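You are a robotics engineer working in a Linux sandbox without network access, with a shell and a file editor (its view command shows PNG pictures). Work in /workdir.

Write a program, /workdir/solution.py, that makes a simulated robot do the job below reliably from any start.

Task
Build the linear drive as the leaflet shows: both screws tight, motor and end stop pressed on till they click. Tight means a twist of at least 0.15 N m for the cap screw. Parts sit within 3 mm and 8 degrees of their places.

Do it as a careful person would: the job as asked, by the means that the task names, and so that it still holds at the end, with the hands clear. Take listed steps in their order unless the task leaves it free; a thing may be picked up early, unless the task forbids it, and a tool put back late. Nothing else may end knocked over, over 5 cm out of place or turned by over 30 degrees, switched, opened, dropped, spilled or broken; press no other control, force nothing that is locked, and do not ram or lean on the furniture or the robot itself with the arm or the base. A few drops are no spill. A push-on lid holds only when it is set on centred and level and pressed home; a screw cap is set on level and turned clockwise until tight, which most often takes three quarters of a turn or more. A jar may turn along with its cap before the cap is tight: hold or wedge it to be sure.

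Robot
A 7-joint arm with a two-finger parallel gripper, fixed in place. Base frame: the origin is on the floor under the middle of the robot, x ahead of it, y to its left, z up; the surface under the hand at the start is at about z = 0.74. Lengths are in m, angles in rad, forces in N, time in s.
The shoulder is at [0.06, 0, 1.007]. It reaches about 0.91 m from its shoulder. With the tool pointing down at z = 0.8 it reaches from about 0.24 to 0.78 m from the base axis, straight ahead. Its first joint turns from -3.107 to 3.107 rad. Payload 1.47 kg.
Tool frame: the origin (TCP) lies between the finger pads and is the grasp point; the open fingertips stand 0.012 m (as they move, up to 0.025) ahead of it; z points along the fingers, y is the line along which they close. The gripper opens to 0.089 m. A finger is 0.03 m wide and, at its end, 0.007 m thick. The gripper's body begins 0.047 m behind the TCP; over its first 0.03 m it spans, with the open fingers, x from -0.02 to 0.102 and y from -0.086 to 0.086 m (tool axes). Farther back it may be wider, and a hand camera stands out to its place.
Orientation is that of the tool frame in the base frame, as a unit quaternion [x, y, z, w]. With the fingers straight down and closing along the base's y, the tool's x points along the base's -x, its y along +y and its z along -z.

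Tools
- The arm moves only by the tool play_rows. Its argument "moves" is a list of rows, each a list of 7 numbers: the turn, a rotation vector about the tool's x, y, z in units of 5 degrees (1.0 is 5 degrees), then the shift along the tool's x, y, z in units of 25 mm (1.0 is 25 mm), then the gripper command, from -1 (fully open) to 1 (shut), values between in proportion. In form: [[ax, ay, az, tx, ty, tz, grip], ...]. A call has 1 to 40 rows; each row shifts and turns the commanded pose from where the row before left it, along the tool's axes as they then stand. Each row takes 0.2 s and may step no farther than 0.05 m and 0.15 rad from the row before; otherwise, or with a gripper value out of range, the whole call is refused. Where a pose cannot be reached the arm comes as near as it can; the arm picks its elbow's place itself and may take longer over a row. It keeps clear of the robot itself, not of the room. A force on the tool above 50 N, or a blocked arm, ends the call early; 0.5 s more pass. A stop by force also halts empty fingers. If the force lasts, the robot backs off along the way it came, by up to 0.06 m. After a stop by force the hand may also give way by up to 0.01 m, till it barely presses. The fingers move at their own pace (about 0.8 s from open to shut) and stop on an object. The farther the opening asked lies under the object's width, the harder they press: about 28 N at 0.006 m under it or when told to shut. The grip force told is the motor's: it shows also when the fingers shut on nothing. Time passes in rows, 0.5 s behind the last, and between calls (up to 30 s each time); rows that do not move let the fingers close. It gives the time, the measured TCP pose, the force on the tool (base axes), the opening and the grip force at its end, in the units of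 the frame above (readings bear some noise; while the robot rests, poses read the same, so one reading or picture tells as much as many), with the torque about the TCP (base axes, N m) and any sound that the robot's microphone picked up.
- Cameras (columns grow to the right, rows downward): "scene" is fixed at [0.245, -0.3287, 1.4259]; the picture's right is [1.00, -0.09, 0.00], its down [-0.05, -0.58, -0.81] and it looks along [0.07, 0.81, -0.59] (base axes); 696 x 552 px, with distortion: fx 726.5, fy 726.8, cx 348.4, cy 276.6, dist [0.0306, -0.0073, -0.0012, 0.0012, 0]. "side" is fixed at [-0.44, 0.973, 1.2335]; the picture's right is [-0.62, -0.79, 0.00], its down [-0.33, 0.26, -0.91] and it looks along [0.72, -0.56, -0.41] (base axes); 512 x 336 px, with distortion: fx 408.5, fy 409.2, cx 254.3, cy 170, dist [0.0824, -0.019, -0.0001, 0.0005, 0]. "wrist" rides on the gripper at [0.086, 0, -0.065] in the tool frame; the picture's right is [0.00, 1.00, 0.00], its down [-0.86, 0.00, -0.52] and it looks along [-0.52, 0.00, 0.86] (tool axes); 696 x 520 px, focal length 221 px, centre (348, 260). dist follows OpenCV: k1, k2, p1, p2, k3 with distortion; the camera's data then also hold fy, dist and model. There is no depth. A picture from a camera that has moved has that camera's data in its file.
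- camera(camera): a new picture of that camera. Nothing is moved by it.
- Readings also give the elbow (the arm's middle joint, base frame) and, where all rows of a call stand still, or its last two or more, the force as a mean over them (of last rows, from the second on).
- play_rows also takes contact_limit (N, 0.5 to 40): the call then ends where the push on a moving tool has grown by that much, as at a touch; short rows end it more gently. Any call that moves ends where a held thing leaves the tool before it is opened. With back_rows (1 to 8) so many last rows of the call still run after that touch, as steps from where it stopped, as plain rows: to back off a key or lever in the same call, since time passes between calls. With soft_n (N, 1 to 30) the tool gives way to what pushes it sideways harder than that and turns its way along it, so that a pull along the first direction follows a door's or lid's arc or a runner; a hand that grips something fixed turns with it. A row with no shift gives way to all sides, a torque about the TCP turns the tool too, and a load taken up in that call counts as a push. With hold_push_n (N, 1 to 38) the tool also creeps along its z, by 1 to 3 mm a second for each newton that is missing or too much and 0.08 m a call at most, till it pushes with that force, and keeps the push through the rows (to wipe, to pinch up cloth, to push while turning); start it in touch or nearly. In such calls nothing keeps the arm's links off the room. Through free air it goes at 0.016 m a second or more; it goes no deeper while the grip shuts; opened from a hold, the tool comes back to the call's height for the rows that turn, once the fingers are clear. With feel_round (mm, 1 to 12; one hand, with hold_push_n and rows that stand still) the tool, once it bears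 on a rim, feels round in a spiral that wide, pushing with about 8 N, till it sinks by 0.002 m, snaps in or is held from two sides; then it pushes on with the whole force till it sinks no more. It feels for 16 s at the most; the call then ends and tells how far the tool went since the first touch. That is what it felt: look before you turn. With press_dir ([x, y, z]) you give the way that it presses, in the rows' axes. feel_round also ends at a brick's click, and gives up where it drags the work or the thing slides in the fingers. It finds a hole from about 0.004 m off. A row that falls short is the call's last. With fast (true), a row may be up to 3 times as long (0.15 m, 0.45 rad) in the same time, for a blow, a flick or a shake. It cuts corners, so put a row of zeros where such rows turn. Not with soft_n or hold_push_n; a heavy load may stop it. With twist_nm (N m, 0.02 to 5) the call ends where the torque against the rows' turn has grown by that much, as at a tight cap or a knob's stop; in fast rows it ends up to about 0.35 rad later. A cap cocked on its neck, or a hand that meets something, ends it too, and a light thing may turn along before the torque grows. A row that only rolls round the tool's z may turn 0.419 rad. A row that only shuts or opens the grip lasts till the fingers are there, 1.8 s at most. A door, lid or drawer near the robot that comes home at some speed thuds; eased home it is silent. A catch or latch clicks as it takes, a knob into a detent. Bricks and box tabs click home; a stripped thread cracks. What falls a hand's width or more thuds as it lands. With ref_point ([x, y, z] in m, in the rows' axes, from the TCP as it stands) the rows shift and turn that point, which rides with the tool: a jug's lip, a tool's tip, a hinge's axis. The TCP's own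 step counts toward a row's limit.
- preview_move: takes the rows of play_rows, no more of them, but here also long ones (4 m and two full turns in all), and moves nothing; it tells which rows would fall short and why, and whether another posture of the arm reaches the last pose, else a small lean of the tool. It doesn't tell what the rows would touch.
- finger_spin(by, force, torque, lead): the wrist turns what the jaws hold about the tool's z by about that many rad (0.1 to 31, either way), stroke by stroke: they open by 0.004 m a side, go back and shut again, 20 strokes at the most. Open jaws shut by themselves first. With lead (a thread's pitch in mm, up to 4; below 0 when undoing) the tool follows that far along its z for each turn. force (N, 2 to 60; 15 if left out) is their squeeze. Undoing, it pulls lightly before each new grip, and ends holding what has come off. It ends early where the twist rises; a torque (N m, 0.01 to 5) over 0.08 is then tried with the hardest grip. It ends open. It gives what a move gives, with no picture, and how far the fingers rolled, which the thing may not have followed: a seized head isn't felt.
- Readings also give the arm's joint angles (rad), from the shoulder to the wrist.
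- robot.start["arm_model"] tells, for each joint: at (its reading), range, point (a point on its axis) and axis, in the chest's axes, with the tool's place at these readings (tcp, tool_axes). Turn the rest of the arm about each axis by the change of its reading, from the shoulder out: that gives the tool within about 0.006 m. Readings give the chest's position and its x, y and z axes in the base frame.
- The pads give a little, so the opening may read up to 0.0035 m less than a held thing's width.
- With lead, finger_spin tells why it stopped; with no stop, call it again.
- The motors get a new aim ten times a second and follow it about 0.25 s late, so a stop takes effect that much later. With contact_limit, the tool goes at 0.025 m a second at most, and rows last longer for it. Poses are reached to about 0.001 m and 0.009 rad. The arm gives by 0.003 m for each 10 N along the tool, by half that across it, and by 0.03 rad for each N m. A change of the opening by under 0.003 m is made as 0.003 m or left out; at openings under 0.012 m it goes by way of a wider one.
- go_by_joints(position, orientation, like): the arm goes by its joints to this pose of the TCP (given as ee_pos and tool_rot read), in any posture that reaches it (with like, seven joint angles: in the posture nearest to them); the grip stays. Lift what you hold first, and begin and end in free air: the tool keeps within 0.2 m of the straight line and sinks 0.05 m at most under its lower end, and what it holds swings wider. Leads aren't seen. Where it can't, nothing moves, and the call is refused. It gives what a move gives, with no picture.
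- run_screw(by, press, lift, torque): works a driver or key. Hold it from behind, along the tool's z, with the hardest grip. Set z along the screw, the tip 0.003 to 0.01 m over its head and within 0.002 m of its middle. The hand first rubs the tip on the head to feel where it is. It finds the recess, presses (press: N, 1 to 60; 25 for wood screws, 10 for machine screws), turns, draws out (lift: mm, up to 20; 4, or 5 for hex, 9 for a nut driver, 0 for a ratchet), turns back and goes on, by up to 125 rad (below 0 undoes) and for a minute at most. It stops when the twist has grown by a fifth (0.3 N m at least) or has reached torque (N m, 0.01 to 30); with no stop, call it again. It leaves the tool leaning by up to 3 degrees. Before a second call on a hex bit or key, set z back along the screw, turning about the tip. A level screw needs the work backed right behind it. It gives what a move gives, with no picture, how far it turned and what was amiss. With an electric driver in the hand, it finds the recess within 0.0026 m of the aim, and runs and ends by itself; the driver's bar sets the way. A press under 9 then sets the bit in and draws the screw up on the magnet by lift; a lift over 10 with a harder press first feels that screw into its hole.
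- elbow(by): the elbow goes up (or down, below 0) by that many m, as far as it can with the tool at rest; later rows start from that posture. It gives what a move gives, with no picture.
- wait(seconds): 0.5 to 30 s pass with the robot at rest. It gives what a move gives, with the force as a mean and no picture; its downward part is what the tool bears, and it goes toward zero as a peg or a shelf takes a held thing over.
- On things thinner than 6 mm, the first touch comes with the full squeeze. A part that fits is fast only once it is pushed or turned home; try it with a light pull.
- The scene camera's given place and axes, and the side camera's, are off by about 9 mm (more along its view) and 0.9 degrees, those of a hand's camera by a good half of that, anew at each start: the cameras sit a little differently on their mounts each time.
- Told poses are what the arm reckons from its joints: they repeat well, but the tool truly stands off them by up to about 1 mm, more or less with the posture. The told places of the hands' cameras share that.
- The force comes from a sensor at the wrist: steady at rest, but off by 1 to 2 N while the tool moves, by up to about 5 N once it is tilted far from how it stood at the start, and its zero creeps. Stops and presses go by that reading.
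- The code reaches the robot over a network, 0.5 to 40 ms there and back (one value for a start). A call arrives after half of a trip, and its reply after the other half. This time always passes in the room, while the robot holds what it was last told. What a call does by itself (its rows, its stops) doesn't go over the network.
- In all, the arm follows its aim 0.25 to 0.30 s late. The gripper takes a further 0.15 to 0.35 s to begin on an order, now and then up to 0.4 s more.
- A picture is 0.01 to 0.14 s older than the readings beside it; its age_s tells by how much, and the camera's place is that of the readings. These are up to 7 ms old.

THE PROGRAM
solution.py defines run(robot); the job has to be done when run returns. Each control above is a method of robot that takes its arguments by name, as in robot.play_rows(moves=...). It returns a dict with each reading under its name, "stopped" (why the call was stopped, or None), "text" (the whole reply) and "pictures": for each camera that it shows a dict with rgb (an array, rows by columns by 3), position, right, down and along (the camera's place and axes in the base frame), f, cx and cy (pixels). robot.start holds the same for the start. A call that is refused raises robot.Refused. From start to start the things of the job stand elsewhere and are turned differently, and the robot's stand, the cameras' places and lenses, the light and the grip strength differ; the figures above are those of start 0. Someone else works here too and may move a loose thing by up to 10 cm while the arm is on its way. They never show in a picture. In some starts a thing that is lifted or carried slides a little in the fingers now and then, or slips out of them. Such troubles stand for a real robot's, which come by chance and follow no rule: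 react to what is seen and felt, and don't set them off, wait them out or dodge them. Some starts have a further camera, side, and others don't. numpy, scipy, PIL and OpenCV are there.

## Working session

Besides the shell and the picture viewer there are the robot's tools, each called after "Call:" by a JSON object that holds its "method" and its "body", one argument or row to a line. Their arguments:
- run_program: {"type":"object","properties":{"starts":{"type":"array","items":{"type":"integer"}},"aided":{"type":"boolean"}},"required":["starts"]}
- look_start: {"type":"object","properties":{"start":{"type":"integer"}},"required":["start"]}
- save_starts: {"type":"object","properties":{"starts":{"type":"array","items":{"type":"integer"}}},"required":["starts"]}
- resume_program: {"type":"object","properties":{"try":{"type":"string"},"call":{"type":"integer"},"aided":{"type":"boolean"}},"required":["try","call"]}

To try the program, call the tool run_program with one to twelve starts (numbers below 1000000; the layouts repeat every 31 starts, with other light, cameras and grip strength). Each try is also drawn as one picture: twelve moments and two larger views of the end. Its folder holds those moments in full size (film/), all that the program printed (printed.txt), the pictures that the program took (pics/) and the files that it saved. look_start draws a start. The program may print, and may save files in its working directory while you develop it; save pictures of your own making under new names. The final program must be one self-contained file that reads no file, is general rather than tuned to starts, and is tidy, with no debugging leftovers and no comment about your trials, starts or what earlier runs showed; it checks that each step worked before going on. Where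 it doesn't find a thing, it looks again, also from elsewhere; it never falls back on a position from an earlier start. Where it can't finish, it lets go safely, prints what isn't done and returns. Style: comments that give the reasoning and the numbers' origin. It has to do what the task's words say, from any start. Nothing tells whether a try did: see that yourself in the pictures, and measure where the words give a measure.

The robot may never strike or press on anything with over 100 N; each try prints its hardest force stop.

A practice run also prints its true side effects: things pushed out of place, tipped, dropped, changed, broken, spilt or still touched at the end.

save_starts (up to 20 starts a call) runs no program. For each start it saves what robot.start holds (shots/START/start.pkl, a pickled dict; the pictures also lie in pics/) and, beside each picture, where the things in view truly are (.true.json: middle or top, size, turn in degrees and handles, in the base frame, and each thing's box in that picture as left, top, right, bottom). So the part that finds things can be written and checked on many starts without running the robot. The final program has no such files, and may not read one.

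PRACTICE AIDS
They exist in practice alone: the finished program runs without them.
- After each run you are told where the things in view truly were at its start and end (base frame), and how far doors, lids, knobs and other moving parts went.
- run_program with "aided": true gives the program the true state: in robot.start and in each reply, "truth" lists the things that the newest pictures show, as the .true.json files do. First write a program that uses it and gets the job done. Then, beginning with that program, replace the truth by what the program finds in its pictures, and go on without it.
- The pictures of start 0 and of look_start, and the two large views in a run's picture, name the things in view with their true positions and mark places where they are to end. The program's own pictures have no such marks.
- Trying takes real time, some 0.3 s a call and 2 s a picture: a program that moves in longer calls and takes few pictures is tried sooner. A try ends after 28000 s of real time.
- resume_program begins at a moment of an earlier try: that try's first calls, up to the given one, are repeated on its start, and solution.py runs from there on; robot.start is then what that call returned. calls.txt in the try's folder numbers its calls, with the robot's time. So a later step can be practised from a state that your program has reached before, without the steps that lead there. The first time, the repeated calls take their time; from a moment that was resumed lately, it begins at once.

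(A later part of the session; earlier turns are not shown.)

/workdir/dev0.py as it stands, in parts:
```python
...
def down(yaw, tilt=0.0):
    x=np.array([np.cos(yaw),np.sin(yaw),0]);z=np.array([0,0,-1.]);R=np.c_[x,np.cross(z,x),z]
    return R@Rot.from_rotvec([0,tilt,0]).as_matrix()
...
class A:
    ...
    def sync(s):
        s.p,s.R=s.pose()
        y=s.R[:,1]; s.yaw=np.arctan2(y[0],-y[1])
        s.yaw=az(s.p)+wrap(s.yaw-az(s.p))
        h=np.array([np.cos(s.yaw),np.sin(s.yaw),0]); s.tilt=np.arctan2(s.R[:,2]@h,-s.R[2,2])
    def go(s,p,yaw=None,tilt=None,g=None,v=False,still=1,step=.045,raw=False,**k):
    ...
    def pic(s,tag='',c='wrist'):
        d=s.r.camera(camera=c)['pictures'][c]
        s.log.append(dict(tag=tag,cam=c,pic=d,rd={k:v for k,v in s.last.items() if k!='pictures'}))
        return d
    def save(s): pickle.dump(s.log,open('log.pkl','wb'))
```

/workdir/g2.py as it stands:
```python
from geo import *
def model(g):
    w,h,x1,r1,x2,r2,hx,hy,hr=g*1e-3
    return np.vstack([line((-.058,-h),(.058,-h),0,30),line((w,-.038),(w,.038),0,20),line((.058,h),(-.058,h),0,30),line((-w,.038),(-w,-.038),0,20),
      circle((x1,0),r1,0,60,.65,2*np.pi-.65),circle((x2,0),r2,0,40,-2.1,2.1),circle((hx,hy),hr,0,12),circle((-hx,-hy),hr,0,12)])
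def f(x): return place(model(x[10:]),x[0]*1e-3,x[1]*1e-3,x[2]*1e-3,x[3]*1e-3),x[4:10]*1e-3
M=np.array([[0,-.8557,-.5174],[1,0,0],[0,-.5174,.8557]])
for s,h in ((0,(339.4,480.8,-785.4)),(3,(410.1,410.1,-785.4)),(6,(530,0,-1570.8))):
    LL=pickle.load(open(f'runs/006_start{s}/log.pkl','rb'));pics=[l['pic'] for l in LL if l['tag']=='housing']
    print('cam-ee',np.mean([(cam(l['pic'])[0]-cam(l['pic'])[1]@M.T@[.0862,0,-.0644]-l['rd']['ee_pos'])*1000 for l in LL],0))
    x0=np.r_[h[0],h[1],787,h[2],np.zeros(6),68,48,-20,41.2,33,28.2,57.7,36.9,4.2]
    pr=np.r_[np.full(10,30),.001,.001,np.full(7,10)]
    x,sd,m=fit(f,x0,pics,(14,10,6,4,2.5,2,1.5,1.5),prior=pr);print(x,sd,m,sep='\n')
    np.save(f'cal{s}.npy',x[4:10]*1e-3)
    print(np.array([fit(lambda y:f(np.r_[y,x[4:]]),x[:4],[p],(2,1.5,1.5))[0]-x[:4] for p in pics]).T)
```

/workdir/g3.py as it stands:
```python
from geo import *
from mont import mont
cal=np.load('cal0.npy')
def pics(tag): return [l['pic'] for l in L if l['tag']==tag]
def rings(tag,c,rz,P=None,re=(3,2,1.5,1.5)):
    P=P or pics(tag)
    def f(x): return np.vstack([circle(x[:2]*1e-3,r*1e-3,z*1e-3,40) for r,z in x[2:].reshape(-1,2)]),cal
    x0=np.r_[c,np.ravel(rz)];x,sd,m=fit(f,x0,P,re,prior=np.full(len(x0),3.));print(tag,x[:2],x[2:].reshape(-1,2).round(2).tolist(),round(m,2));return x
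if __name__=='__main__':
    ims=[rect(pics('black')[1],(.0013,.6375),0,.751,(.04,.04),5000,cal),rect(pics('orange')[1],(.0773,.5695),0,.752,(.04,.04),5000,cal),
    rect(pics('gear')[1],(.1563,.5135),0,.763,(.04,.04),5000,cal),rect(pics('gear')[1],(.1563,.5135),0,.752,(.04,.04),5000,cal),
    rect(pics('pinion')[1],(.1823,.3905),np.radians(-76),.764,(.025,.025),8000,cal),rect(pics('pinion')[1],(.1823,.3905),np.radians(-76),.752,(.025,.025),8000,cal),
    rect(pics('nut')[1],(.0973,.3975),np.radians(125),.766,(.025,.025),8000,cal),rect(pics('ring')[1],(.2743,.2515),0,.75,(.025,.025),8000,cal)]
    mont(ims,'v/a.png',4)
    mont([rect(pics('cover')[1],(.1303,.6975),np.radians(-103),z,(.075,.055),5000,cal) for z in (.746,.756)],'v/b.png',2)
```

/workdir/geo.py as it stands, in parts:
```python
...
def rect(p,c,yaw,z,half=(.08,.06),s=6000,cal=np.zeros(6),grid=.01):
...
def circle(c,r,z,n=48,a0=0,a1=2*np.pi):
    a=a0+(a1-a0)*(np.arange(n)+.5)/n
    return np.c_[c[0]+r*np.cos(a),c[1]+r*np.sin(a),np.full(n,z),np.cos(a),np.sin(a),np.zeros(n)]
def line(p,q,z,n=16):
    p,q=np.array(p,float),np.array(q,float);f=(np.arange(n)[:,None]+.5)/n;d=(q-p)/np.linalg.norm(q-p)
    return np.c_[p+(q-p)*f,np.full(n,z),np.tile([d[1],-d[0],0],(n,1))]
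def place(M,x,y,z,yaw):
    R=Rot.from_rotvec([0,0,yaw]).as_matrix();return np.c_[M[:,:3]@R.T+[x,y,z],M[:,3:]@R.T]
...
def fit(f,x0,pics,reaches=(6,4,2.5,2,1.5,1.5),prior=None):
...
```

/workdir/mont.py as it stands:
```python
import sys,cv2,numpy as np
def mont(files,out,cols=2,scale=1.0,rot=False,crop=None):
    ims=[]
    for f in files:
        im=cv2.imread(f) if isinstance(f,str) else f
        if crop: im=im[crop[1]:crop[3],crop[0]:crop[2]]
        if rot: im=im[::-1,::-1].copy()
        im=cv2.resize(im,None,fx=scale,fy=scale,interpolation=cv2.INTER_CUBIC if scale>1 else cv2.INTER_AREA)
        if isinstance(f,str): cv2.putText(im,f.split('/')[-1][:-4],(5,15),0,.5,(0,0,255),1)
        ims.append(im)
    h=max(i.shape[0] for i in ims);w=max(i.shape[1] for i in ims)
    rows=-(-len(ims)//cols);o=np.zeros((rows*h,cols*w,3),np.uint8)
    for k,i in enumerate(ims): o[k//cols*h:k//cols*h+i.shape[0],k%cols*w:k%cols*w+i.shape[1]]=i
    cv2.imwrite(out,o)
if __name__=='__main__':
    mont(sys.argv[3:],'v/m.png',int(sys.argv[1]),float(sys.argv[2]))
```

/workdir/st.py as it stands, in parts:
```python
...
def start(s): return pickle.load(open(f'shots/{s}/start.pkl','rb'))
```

View /workdir/v/a.png

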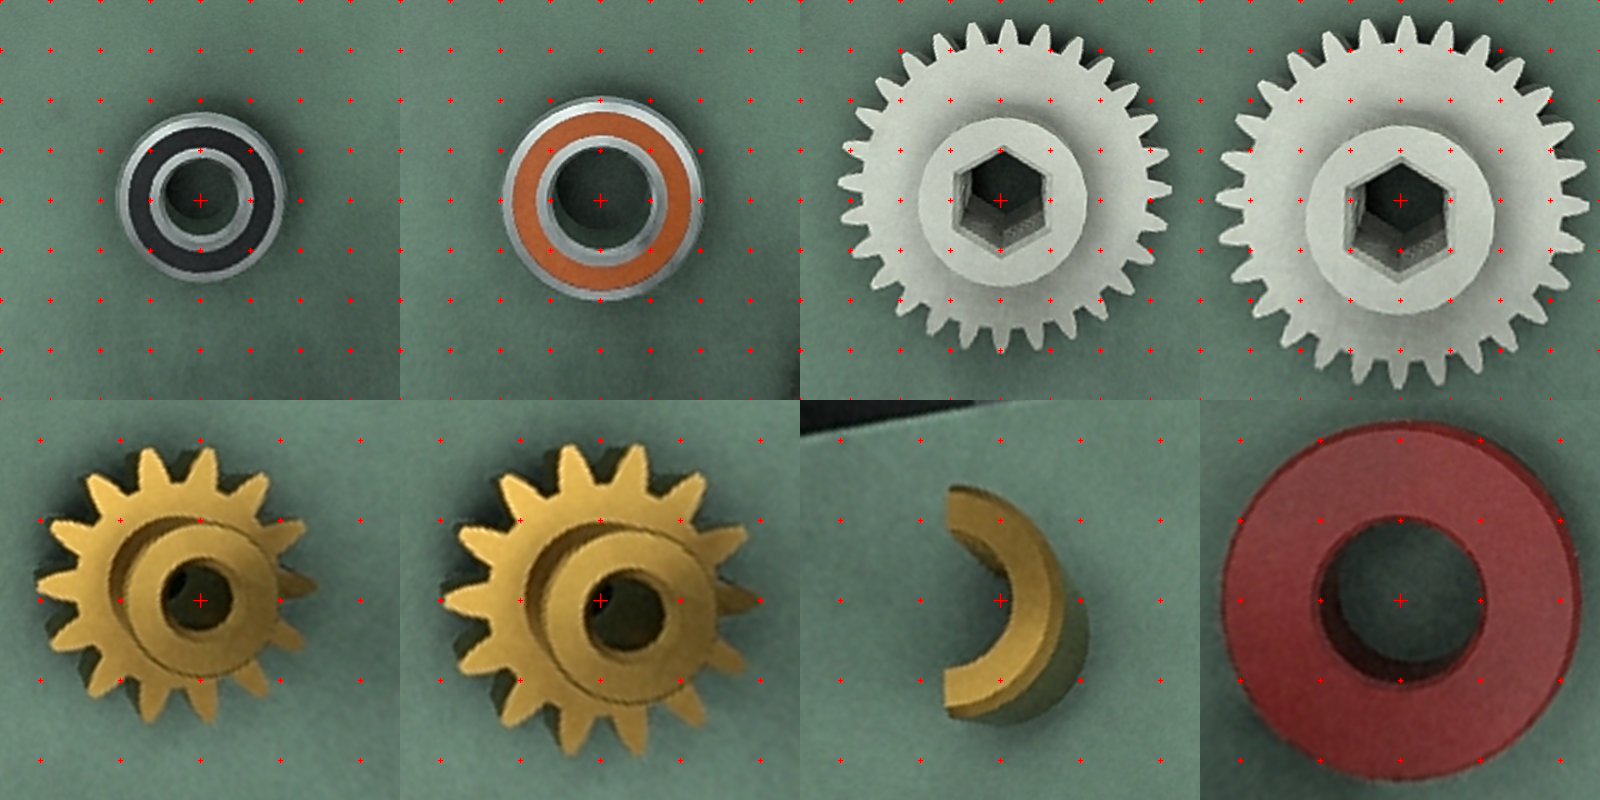

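View /workdir/v/b.png

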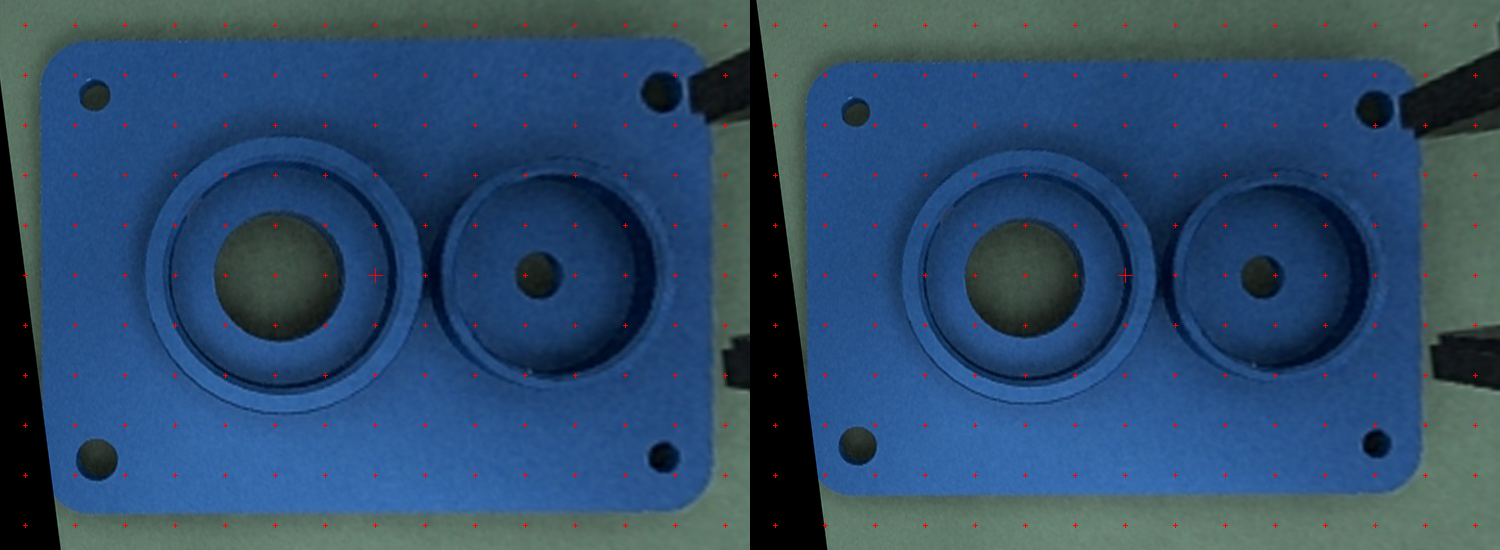

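```bash
cd /workdir; cat > g4.py <<'E'
from g3 import *
rings('black',(1.3,637.5),[(14.7,751),(10,751),(17.2,750.5),(7.9,750.5)])
rings('orange',(77.3,569.5),[(18,752),(13,752),(20.6,751.5),(10.4,751.5)])
rings('gear',(156.5,513.2),[(17,763)])
rings('pinion',(182.3,390.6),[(9.5,764),(4.3,763.5)])
rings('ring',(274.3,251.5),[(22.5,749.5),(10.8,749.5)])
rings('screw',(384.3,613.5),[(6.3,761)])
rings('motor',(448.3,499.5),[(6,816),(15.5,814)],re=(4,3,2,1.5))
def cov(x):
    g=x[3:]*1e-3;z,w,h,hx,hy,r1,r2,r3,r4,x1,x2,ra,za,rb,zb,rc,zc,rd,zd=g
    M=np.vstack([line((-.058,-h),(.058,-h),z,30),line((w,-.038),(w,.038),z,20),line((.058,h),(-.058,h),z,30),line((-w,.038),(-w,-.038),z,20),circle((hx,hy),r1,z,12),circle((-hx,-hy),r1,z,12),circle((-hx,hy),r2,z,12),circle((hx,-hy),r2,z,12),
    circle((x1,0),r3,z),circle((x2,0),r4,z,16),circle((x1,0),ra,za),circle((x1,0),rb,zb),circle((x2,0),rc,zc),circle((x2,0),rd,zd)])
    return place(M,x[0]*1e-3,x[1]*1e-3,0,x[2]*1e-3),cal
x0=np.r_[130.3,697.5,-1792,744,68,48,57.5,37,4.2,3.2,13,4.5,-20,32.5,27,752,22,751,22.5,754,19.5,753]
x,sd,m=fit(cov,x0,pics('cover'),(3,2,1.5,1.5),prior=np.r_[3,3,20,np.full(19,3.)]);print(x.round(2),m)
LL=pickle.load(open('runs/006_start0/log.pkl','rb'));P=[l['pic'] for l in LL if l['tag']=='housing']
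def hp(x,y): return (339.7+.7071*(x+y),481.3+.7071*(y-x))
rings('seat',hp(-20,0),[(18.3,760)],pics('housing'))
rings('pinboss',hp(32.7,0),[(9,764)],pics('housing'))
rings('pin',hp(32.7,0),[(3.3,780)],pics('housing'))
rings('dowel',hp(-57.5,37),[(2.2,794.5)],pics('housing')[1:5])
mont([rect(pics('housing')[i],np.array(hp(5,0))*1e-3,-np.pi/4,.760,(.06,.035),6000,cal) for i in (0,3,5)]+[rect(P[i],np.array(hp(5,0))*1e-3,-np.pi/4,.760,(.06,.035),6000,cal) for i in (1,)],'v/a.png',2)
E
python3 g4.py
```

```text
black [  1.465 637.587] [[14.65, 751.02], [10.39, 750.93], [16.46, 750.93], [7.96, 748.79]] 0.11
orange [ 77.496 569.239] [[17.96, 751.72], [13.19, 751.6], [19.97, 751.7], [10.58, 749.45]] 0.24
gear [156.569 513.226] [[16.91, 762.74]] 0.18
pinion [182.579 390.26 ] [[9.43, 764.03], [4.61, 761.35]] 0.24
ring [274.162 251.089] [[22.87, 748.64], [10.66, 748.08]] 0.24
screw [384.206 613.821] [[6.7, 759.07]] 0.25
motor [447.86  499.283] [[6.03, 816.11], [17.02, 814.4]] 0.17
[  130.14   696.88 -1792.12   744.8     67.75    47.82    57.14    36.83     4.22     3.09    12.93     4.75   -20.11    32.72    25.25   755.91    21.86   752.32    21.78   749.13    19.72   749.84] 0.2655324445900882
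seat [325.498 495.506] [[18.64, 755.65]] 0.13
pinboss [362.787 458.224] [[8.95, 761.96]] 0.12
pin [362.774 458.221] [[2.76, 771.81]] 0.15
dowel [325.579 547.677] [[1.78, 794.77]] 0.11
```

View /workdir/v/a.png

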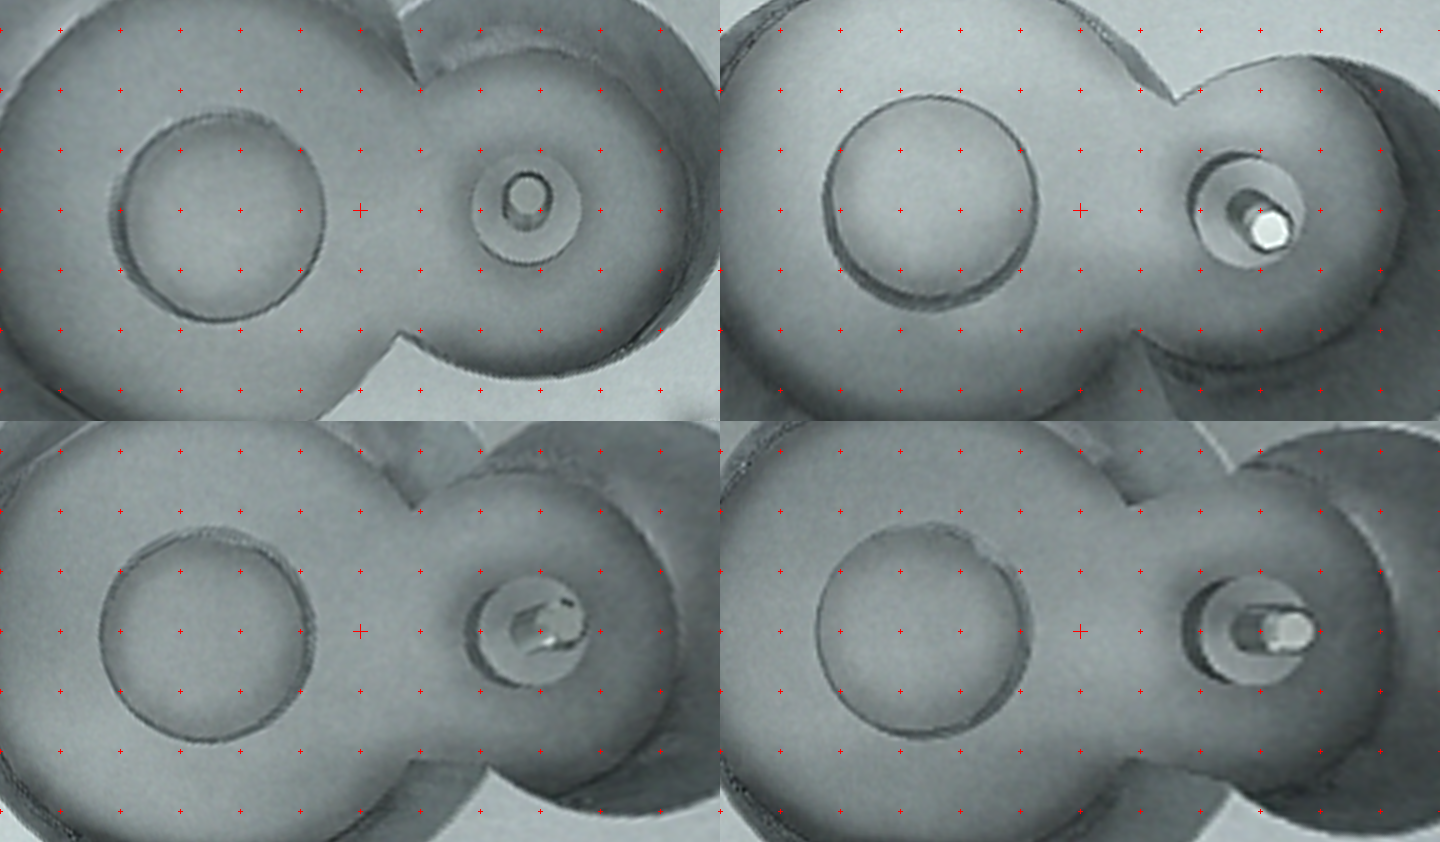

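```bash
cd /workdir
cat >> dev0.py <<'E'
LOG=open('log.txt','w') if 'runs' in os.getcwd() else sys.stdout
def print(*a):
    LOG.write(' '.join(str(x) for x in a)+'\n');LOG.flush()
G=lambda w:float(np.clip(1-2*w/.0887,-1,1))
tipz=lambda w:.012+np.sqrt(.055**2-(w/2-.0089)**2)-.042
def rd(a,t=''):
    l=a.last;print(t,'t',l['time_s'],l['ee_pos'],'F',l['ft_force'],'T',l['ft_torque'],'w',l['gripper_width'],l['finger_force'],(l['stopped'] or '')[:60],{k:v for k,v in l.items() if 'sound' in k or 'heard' in k})
def tr(a,*names):
    d=a.r.camera(camera='wrist');a.log.append(dict(tag='tr',cam='wrist',pic=d['pictures']['wrist'],rd={k:v for k,v in a.last.items() if k!='pictures'}))
    for t in d.get('truth',[]):
        if any(n in t['name'] for n in names): print('   ',t['name'],t['centre'],t['yaw'],t['tilt'],t['foot_top_z'])
def grip(a,w):
    a.g=G(w);a.last=a.r.play_rows(moves=[[0]*6+[a.g]]*2)
def over(a,p,yaw,tilt=0,z=.99):
    a.go([*a.p[:2],max(z,a.p[2])],still=0);a.go([*p[:2],z],yaw,tilt,still=0)
def fine(a,p,yaw=None,tilt=None):
    a.go(p,yaw,tilt,still=2)
    for i in range(2):
        e=np.array(p)-a.last['ee_pos']
        if np.hypot(*e[:2])<.0004: break
        a.go(a.p+e*[1,1,0],still=2)
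    print('fine',(np.array(a.last['ee_pos'])-p)*1000)
def touch(a,dz,lim=5,step=.002):
    a.go(a.p+[0,0,-dz],contact_limit=lim,step=step,still=0);rd(a,'touch')
H=np.array([.33935,.4805,0]);ya=-np.pi/4
ex=np.array([np.cos(ya),np.sin(ya),0]);ey=np.array([-np.sin(ya),np.cos(ya),0]);ez=np.array([0,0,1.])
P=lambda x,y,z:H+x*ex+y*ey+z*ez
def pick(a,c,ztip,w,yaw,z=.9,sq=.007):
    a.g=G(w+.012);over(a,c,yaw,0,z);p=np.array([*c,ztip+tipz(w)]);fine(a,p+[0,0,.02]);a.go(a.p-[0,0,.02],still=1);rd(a,'at');grip(a,w-sq);rd(a,'gripped');a.go(a.p+[0,0,.04],still=2);rd(a,'lifted');return np.array(a.last['ee_pos'])
E
cat > solution.py <<'E'
import sys; sys.path.insert(0,'/workdir')
from dev0 import *
def run(robot):
    a=A(robot);r=np.radians
    pick(a,(.0011,.6368),.746,.035,r(45));tr(a,'black b')
    over(a,P(-.02,0,0),r(45),0,.86);fine(a,P(-.02,0,.757+.0243+.012));tr(a,'black b');touch(a,.016,6);tr(a,'black b');grip(a,.045);a.go(a.p+[0,0,.07]);tr(a,'black b')
    pick(a,(.1562,.5124),.754,.034,r(44+45),.86);tr(a,'white')
    over(a,P(-.02,0,0),r(45),0,.86);fine(a,P(-.02,0,.776+.0243+.012));tr(a,'white');touch(a,.016,5);grip(a,.045);a.go(a.p+[0,0,.07]);tr(a,'white')
    pick(a,(.1822,.38945),.754,.02,r(-76+90),.86);tr(a,'pinion')
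    over(a,P(.0327,0,0),r(45),0,.86);fine(a,P(.0327,0,.776+.025+.016));tr(a,'pinion');touch(a,.02,4);tr(a,'pinion','white')
    a.save()
E
```

```text
(no output)
```

Call:
{"method": "run_program", "body": {
  "starts": [0],
  "aided": true
}}

```text
start 0: the program ran to its end; ended at 60 s after 50 calls; force stops 0; side effects: drive pinion is still touched; picture: runs/007_start0/film.png
truly, at the start (base frame, m): small black ball bearing middle [0.001, 0.637, 0.745], turned -68.0 degrees; white gear wheel middle [0.156, 0.513, 0.751], turned -1.0 degrees; brass pinion middle [0.182, 0.39, 0.752], turned -76.0 degrees; short threaded spindle middle [0.495, 0.41, 0.835], turned -45.0 degrees; blue housing cover middle [0.13, 0.697, 0.748], turned -103.0 degrees; large orange ball bearing middle [0.077, 0.569, 0.746], turned -134.0 degrees; red buffer ring middle [0.274, 0.251, 0.745], turned 35.0 degrees; bronze half nut middle [0.097, 0.397, 0.753], turned 125.0 degrees; bronze half nut middle [0.269, 0.409, 0.753], turned -129.0 degrees; green nut carriage middle [0.576, 0.434, 0.757], turned -151.0 degrees; cap screw middle [0.384, 0.613, 0.75], turned 138.0 degrees; cap screw middle [0.509, 0.488, 0.75], turned -147.0 degrees; yellow end stop middle [0.641, 0.4, 0.749], turned -142.0 degrees; black motor middle [0.448, 0.499, 0.778], turned 179.0 degrees; gear housing middle [0.339, 0.481, 0.77], turned -45.0 degrees; tee handled hex key middle [0.495, 0.276, 0.798], turned -45.0 degrees
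truly, at the end (base frame, m): small black ball bearing middle [0.325, 0.495, 0.756], turned -68.0 degrees; white gear wheel middle [0.324, 0.496, 0.773], turned -40.0 degrees; brass pinion middle [0.363, 0.457, 0.774], turned -45.0 degrees; short threaded spindle middle [0.495, 0.41, 0.835], turned -45.0 degrees; blue housing cover middle [0.13, 0.697, 0.748], turned -103.0 degrees; large orange ball bearing middle [0.077, 0.569, 0.746], turned -134.0 degrees; red buffer ring middle [0.274, 0.251, 0.745], turned 35.0 degrees; bronze half nut middle [0.097, 0.397, 0.753], turned 125.0 degrees; bronze half nut middle [0.269, 0.409, 0.753], turned -129.0 degrees; green nut carriage middle [0.576, 0.434, 0.757], turned -151.0 degrees; cap screw middle [0.384, 0.613, 0.75], turned 138.0 degrees; cap screw middle [0.509, 0.488, 0.75], turned -147.0 degrees; yellow end stop middle [0.641, 0.4, 0.749], turned -142.0 degrees; black motor middle [0.448, 0.499, 0.778], turned 179.0 degrees; gear housing middle [0.339, 0.481, 0.77], turned -45.0 degrees; tee handled hex key middle [0.495, 0.276, 0.798], turned -45.0 degrees
```

```bash
cd /workdir; cat runs/007_start0/log.txt; cat > lm.py <<'E'
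import sys,pickle
from mont import *
L=pickle.load(open(sys.argv[1]+'/log.pkl','rb'));idx=eval(sys.argv[2]) if len(sys.argv)>2 else range(len(L))
mont([L[i]['pic']['rgb'][...,::-1].copy() for i in idx],'v/a.png',4,1.3,False,(180,130,516,440))
E
python3 lm.py runs/007_start0 "[0,2,3,4,5,6,7,9]"
```

```text
fine [ 0.2     0.1    -1.0235]
at t 8.3 [0.0011, 0.6373, 0.77] F [0.0, 0.0, -0.3] T [0.01, 0.0, 0.01] w 0.0468 0.1  {}
gripped t 10.2 [0.0011, 0.6372, 0.7698] F [0.0, -0.1, -0.3] T [0.01, -0.01, 0.0] w 0.0347 27.4  {}
lifted t 11.3 [0.0012, 0.6375, 0.8103] F [-0.3, 0.2, -1.2] T [-0.03, -0.04, 0.0] w 0.0347 27.5  {}
    small black ball bearing [0.001, 0.638, 0.786] -68.0 0 [0.78, 0.791]
fine [-0.3079  0.1579 -1.1   ]
    small black ball bearing [0.325, 0.495, 0.768] -68.0 0 [0.762, 0.773]
go 9 [-0.11  0.46  3.6 ] [ 0.0015 -0.0037  0.0014] stopped in row 9: the force on the tool changed by as much as was asked; the commanded pose now lies on the row's line, as far along as the tool got [1.028, 0.553, 0.056, 1.85, -0.04, 0.742, 0.321] [0.0, -0.3, -0.1]
touch t 19.8 [0.3251, 0.4951, 0.7809] F [0.0, -0.3, -0.1] T [0.02, -0.01, 0.01] w 0.0347 27.3 stopped in row 9: the force on the tool changed by as much a {}
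    small black ball bearing [0.325, 0.495, 0.757] -68.0 0 [0.751, 0.762]
    small black ball bearing [0.325, 0.495, 0.756] -68.0 0 [0.751, 0.762]
fine [-0.2    -0.1    -0.8003]
at t 26.9 [0.156, 0.512, 0.7779] F [-0.1, 0.2, -0.3] T [-0.03, -0.01, 0.0] w 0.045 0.0  {}
gripped t 28.9 [0.156, 0.512, 0.7781] F [0.1, 0.5, -0.2] T [-0.07, 0.01, 0.0] w 0.0335 27.4  {}
lifted t 30.1 [0.1561, 0.5121, 0.8182] F [-0.1, 0.3, -0.8] T [-0.05, -0.02, 0.0] w 0.0335 27.0  {}
    white gear wheel [0.156, 0.513, 0.792] -1.0 0 [0.78, 0.803]
fine [ 0.9921  0.2579 -0.2   ]
    white gear wheel [0.327, 0.495, 0.785] -45.0 0 [0.774, 0.797]
go 9 [0.68 0.37 3.8 ] [-0.0023  0.0055 -0.0031] stopped in row 9: the force on the tool changed by as much as was asked; the commanded pose now lies on the row's line, as far along as the tool got [1.014, 0.515, 0.07, 1.85, -0.054, 0.773, 0.326] [-0.8, 0.3, 0.2]
touch t 38.8 [0.3264, 0.4952, 0.8001] F [-0.8, 0.3, 0.2] T [-0.06, -0.09, 0.01] w 0.0335 27.3 stopped in row 9: the force on the tool changed by as much a {}
    white gear wheel [0.327, 0.495, 0.773] -45.0 0 [0.762, 0.785]
fine [0.5   0.15  0.111]
at t 48.5 [0.1827, 0.389, 0.7797] F [-0.1, 0.0, -0.3] T [-0.01, -0.02, 0.01] w 0.0319 0.1  {}
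gripped t 50.6 [0.1827, 0.3892, 0.7798] F [-0.1, 0.2, 0.0] T [-0.02, -0.02, 0.0] w 0.0201 27.8  {}
lifted t 51.7 [0.1823, 0.3891, 0.8194] F [0.3, 0.2, -1.2] T [-0.04, 0.04, 0.0] w 0.0201 27.9  {}
    brass pinion [0.182, 0.389, 0.791] -76.0 0 [0.779, 0.803]
fine [-0.2724 -0.7776 -0.1   ]
    brass pinion [0.362, 0.457, 0.789] -45.0 0 [0.777, 0.802]
go 11 [-0.42 -0.33  4.7 ] [-0.0008  0.0018  0.0014] stopped in row 10: the force on the tool changed by as much as was asked; the commanded pose now lies on the row's line, as far along as the tool got [0.948, 0.473, 0.04, 1.911, -0.028, 0.756, 0.222] [-0.4, 0.2, 0.3]
touch t 60.4 [0.3627, 0.4574, 0.8017] F [-0.4, 0.2, 0.3] T [-0.06, -0.04, 0.0] w 0.0201 27.9 stopped in row 10: the force on the tool changed by as much  {}
    white gear wheel [0.324, 0.496, 0.773] -40.0 0 [0.762, 0.785]
    brass pinion [0.363, 0.457, 0.774] -45.0 0 [0.762, 0.786]
```

View /workdir/v/a.png

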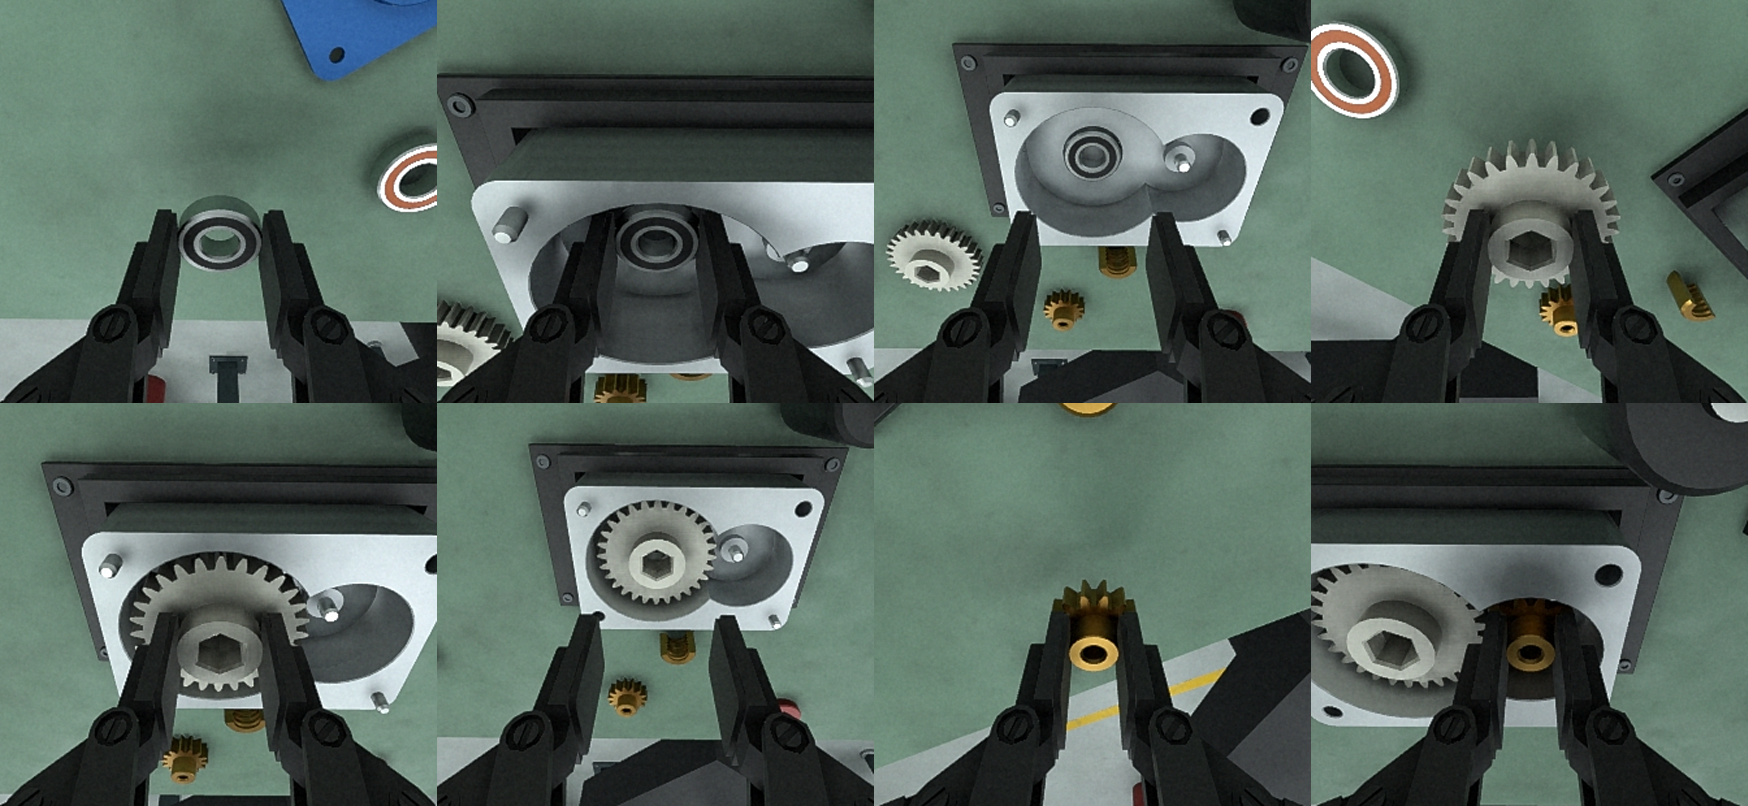

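```bash
cd /workdir; cat > solution.py <<'E'
import sys; sys.path.insert(0,'/workdir')
from dev0 import *
def run(robot):
    a=A(robot);r=np.radians
    grip(a,.03);a.go(a.p+[0,0,.07]);tr(a,'white','pinion')
    S=P(.16,.06,0)
    a.g=G(.03);over(a,S,r(135+90),0,1.0);fine(a,S+[0,0,.96]);tr(a,'spindle');a.go(S+[0,0,.912]);grip(a,.01);rd(a,'gr');tr(a,'spindle')
    a.go(a.p+[0,0,.01],step=.005);rd(a,'up');a.go(a.p+[0,0,.06],step=.01);rd(a,'up');tr(a,'spindle');a.pic('s','scene')
    fine(a,P(-.02,0,.912+.05),r(135+90+4));tr(a,'spindle','white');touch(a,.05,8);tr(a,'spindle','white');a.pic('s','scene')
    a.save()
E
```

```text
(no output)
```

Call:
{"method": "resume_program", "body": {
  "try": "runs/007_start0",
  "call": 50,
  "aided": true
}}

```text
start 0: the program ran to its end; ended at 97 s after 22 calls; force stops 0; side effects: drive spindle is still touched; picture: runs/008_start0/film.png
truly, at the start (base frame, m): small black ball bearing middle [0.001, 0.637, 0.745], turned -68.0 degrees; white gear wheel middle [0.156, 0.513, 0.751], turned -1.0 degrees; brass pinion middle [0.182, 0.39, 0.752], turned -76.0 degrees; short threaded spindle middle [0.495, 0.41, 0.835], turned -45.0 degrees; blue housing cover middle [0.13, 0.697, 0.748], turned -103.0 degrees; large orange ball bearing middle [0.077, 0.569, 0.746], turned -134.0 degrees; red buffer ring middle [0.274, 0.251, 0.745], turned 35.0 degrees; bronze half nut middle [0.097, 0.397, 0.753], turned 125.0 degrees; bronze half nut middle [0.269, 0.409, 0.753], turned -129.0 degrees; green nut carriage middle [0.576, 0.434, 0.757], turned -151.0 degrees; cap screw middle [0.384, 0.613, 0.75], turned 138.0 degrees; cap screw middle [0.509, 0.488, 0.75], turned -147.0 degrees; yellow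 end stop middle [0.641, 0.4, 0.749], turned -142.0 degrees; black motor middle [0.448, 0.499, 0.778], turned 179.0 degrees; gear housing middle [0.339, 0.481, 0.77], turned -45.0 degrees; tee handled hex key middle [0.495, 0.276, 0.798], turned -45.0 degrees
truly, at the end (base frame, m): small black ball bearing middle [0.326, 0.495, 0.756], turned -68.0 degrees; white gear wheel middle [0.326, 0.495, 0.773], turned -41.0 degrees; brass pinion middle [0.363, 0.457, 0.774], turned -45.0 degrees; short threaded spindle middle [0.326, 0.496, 0.842], turned -41.0 degrees; blue housing cover middle [0.13, 0.697, 0.748], turned -103.0 degrees; large orange ball bearing middle [0.077, 0.569, 0.746], turned -134.0 degrees; red buffer ring middle [0.274, 0.251, 0.745], turned 35.0 degrees; bronze half nut middle [0.097, 0.397, 0.753], turned 125.0 degrees; bronze half nut middle [0.269, 0.409, 0.753], turned -129.0 degrees; green nut carriage middle [0.576, 0.434, 0.757], turned -151.0 degrees; cap screw middle [0.384, 0.613, 0.75], turned 138.0 degrees; cap screw middle [0.509, 0.488, 0.75], turned -147.0 degrees; yellow end stop middle [0.641, 0.4, 0.749], turned -142.0 degrees; black motor middle [0.448, 0.499, 0.778], turned 179.0 degrees; gear housing middle [0.34, 0.48, 0.77], turned -45.0 degrees; tee handled hex key middle [0.495, 0.276, 0.798], turned -45.0 degrees
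```

```bash
cd /workdir; cat runs/008_start0/log.txt; tail -3 runs/008_start0/calls.txt; head -3 runs/008_start0/calls.txt; python3 -c "
from mont import *
import pickle
L=pickle.load(open('runs/008_start0/log.pkl','rb'))
g=lambda i:L[i]['pic']['rgb'][...,::-1].copy()
mont([g(0)[130:440,180:516],g(1)[130:440,180:516],g(2)[130:440,180:516],g(3)[130:440,180:516],g(4)[110:420,340:676],g(5)[130:440,180:516],g(6)[130:440,180:516],g(7)[110:420,220:556]],'v/a.png',4,1.4)"
```

```text
    white gear wheel [0.324, 0.496, 0.773] -40.0 0 [0.762, 0.785]
    brass pinion [0.363, 0.457, 0.774] -45.0 0 [0.762, 0.786]
fine [-0.3135  1.0107 -0.2   ]
    short threaded spindle [0.495, 0.41, 0.835] -45.0 0 [0.745, 0.925]
gr t 76.1 [0.4952, 0.4094, 0.9113] F [0.1, -0.1, -0.4] T [0.0, 0.0, 0.0] w 0.0155 28.2  {}
    short threaded spindle [0.495, 0.41, 0.835] -45.0 0 [0.745, 0.925]
up t 77.5 [0.4952, 0.4092, 0.9216] F [0.0, -0.2, -2.8] T [0.03, 0.01, -0.01] w 0.0155 28.0  {}
up t 79.4 [0.4949, 0.4093, 0.9818] F [-0.1, 0.0, -2.9] T [-0.02, -0.02, 0.0] w 0.0155 27.9  {}
    short threaded spindle [0.495, 0.41, 0.906] -45.0 0 [0.816, 0.996]
fine [ 0.0921  0.2579 -0.    ]
    white gear wheel [0.324, 0.496, 0.773] -40.0 0 [0.762, 0.785]
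    short threaded spindle [0.326, 0.495, 0.886] -41.0 0 [0.796, 0.976]
go 26 [0.59 1.06 5.9 ] [ 0.0026 -0.001   0.0013] None [0.618, 0.4, 0.541, 1.726, -0.23, 1.08, -2.763] [-0.1, -0.3, 4.2]
touch t 96.5 [0.3258, 0.4957, 0.9179] F [-0.1, -0.3, 4.2] T [-0.08, -0.09, 0.0] w 0.0155 27.8  {}
    white gear wheel [0.326, 0.495, 0.773] -41.0 0 [0.762, 0.785]
    short threaded spindle [0.326, 0.496, 0.842] -41.0 0 [0.752, 0.932]
70 96.5 s play_rows
71 96.5 s camera
72 96.6 s camera
1 1.4 s play_rows
2 5.8 s play_rows
3 7.4 s play_rows
```

View /workdir/v/a.png

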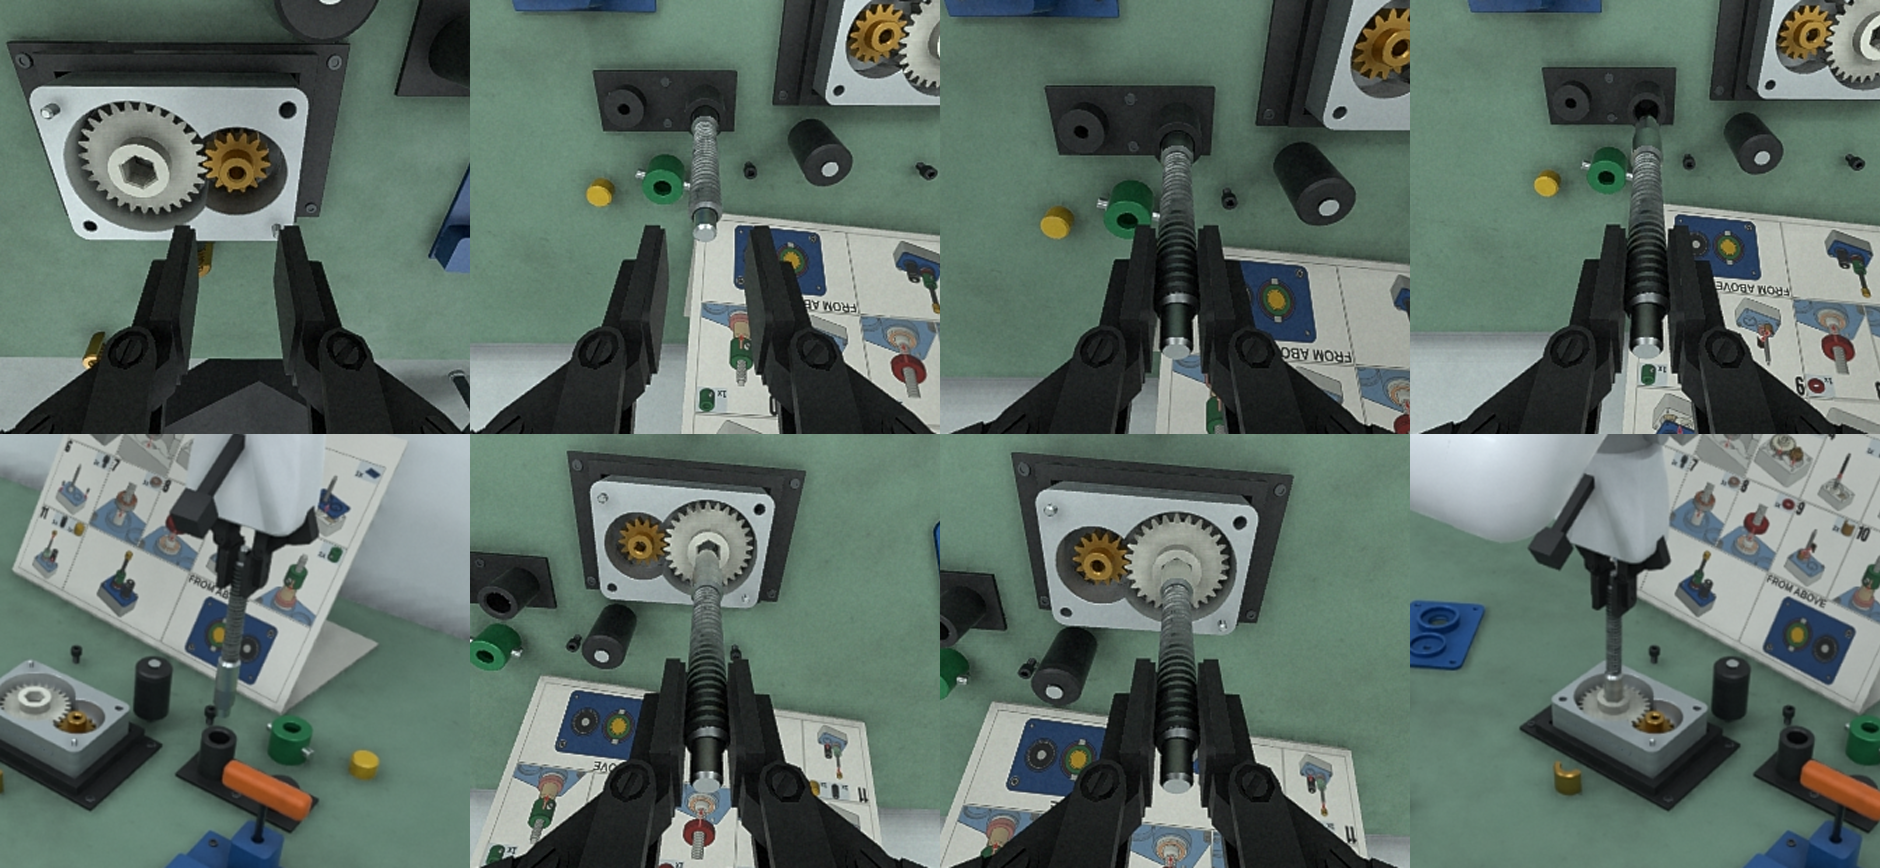

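```bash
cd /workdir; cat > solution.py <<'E'
import sys; sys.path.insert(0,'/workdir')
from dev0 import *
def run(robot):
    a=A(robot);r=np.radians
    c=robot.start['pictures']['scene'];al,dn,ri=[np.array(c[k]) for k in ('along','down','right')]
    p=np.array(c['position'])+.5*al+.08*dn
    grip(a,.04)
    for R in (np.c_[np.cross(al,dn),al,dn],np.c_[al,np.cross(dn,al),dn]):
        try:
            a.last=robot.go_by_joints(position=p.tolist(),orientation=Rot.from_matrix(R).as_quat().tolist());rd(a,'gbj');a.pic('h','scene')
        except robot.Refused as e: print(e)
    grip(a,0);a.pic('h','scene');grip(a,.09);a.pic('h','scene');grip(a,0)
    q=P(-.1,-.17,.9)
    a.last=robot.go_by_joints(position=q.tolist(),orientation=Rot.from_matrix(down(r(45))).as_quat().tolist(),like=[1.2,0,0,2.2,0,.9,.4]);print(a.last['text']);a.sync()
    q=P(-.15,-.14,.9);a.go(q);a.go([*q[:2],.775],still=2);rd(a)
    for lim in (3,8,20):
        a.go([*q[:2],.750],contact_limit=lim,step=.002,still=0);rd(a,lim);a.last=robot.wait(seconds=.5);rd(a);a.go([*q[:2],.775],still=2)
    for z in (.766,.764,.763,.762,.760,.758,.756):
        a.go([*q[:2],z],still=2);rd(a,z)
    a.go([*q[:2],.770],still=2)
    a.last=robot.play_rows(moves=[[0]*6+[1]]*10,hold_push_n=15);print(a.last['text'])
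    a.last=robot.play_rows(moves=[[0]*6+[1]]*2);rd(a)
    a.last=robot.play_rows(moves=[[0,0,0,0,0,-1,1]]);rd(a)
    print(robot.preview_move(moves=[[0,0,0,-20,0,0,1]]))
    a.save()
E
```

```text
(no output)
```

Call:
{"method": "run_program", "body": {
  "starts": [0]
}}

```text
start 0: the program ran to its end; ended at 40 s after 34 calls; force stops 3, the hardest at 75 N; side effects: none; picture: runs/009_start0/film.png
truly, at the start (base frame, m): small black ball bearing middle [0.001, 0.637, 0.745], turned -68.0 degrees; white gear wheel middle [0.156, 0.513, 0.751], turned -1.0 degrees; brass pinion middle [0.182, 0.39, 0.752], turned -76.0 degrees; short threaded spindle middle [0.495, 0.41, 0.835], turned -45.0 degrees; blue housing cover middle [0.13, 0.697, 0.748], turned -103.0 degrees; large orange ball bearing middle [0.077, 0.569, 0.746], turned -134.0 degrees; red buffer ring middle [0.274, 0.251, 0.745], turned 35.0 degrees; bronze half nut middle [0.097, 0.397, 0.753], turned 125.0 degrees; bronze half nut middle [0.269, 0.409, 0.753], turned -129.0 degrees; green nut carriage middle [0.576, 0.434, 0.757], turned -151.0 degrees; cap screw middle [0.384, 0.613, 0.75], turned 138.0 degrees; cap screw middle [0.509, 0.488, 0.75], turned -147.0 degrees; yellow end stop middle [0.641, 0.4, 0.749], turned -142.0 degrees; black motor middle [0.448, 0.499, 0.778], turned 179.0 degrees; gear housing middle [0.339, 0.481, 0.77], turned -45.0 degrees; tee handled hex key middle [0.495, 0.276, 0.798], turned -45.0 degrees
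truly, at the end (base frame, m): small black ball bearing middle [0.001, 0.637, 0.745], turned -68.0 degrees; white gear wheel middle [0.1, 0.457, 0.751], turned -1.0 degrees; brass pinion middle [0.182, 0.39, 0.752], turned -76.0 degrees; short threaded spindle middle [0.495, 0.41, 0.835], turned -45.0 degrees; blue housing cover middle [0.13, 0.697, 0.748], turned -103.0 degrees; large orange ball bearing middle [0.077, 0.569, 0.746], turned -134.0 degrees; red buffer ring middle [0.274, 0.251, 0.745], turned 35.0 degrees; bronze half nut middle [0.097, 0.397, 0.753], turned 125.0 degrees; bronze half nut middle [0.269, 0.409, 0.753], turned -129.0 degrees; green nut carriage middle [0.576, 0.434, 0.757], turned -151.0 degrees; cap screw middle [0.384, 0.613, 0.75], turned 138.0 degrees; cap screw middle [0.509, 0.488, 0.75], turned -147.0 degrees; yellow end stop middle [0.641, 0.4, 0.749], turned -142.0 degrees; black motor middle [0.448, 0.499, 0.778], turned 179.0 degrees; gear housing middle [0.339, 0.481, 0.77], turned -45.0 degrees; tee handled hex key middle [0.495, 0.276, 0.798], turned -45.0 degrees
```

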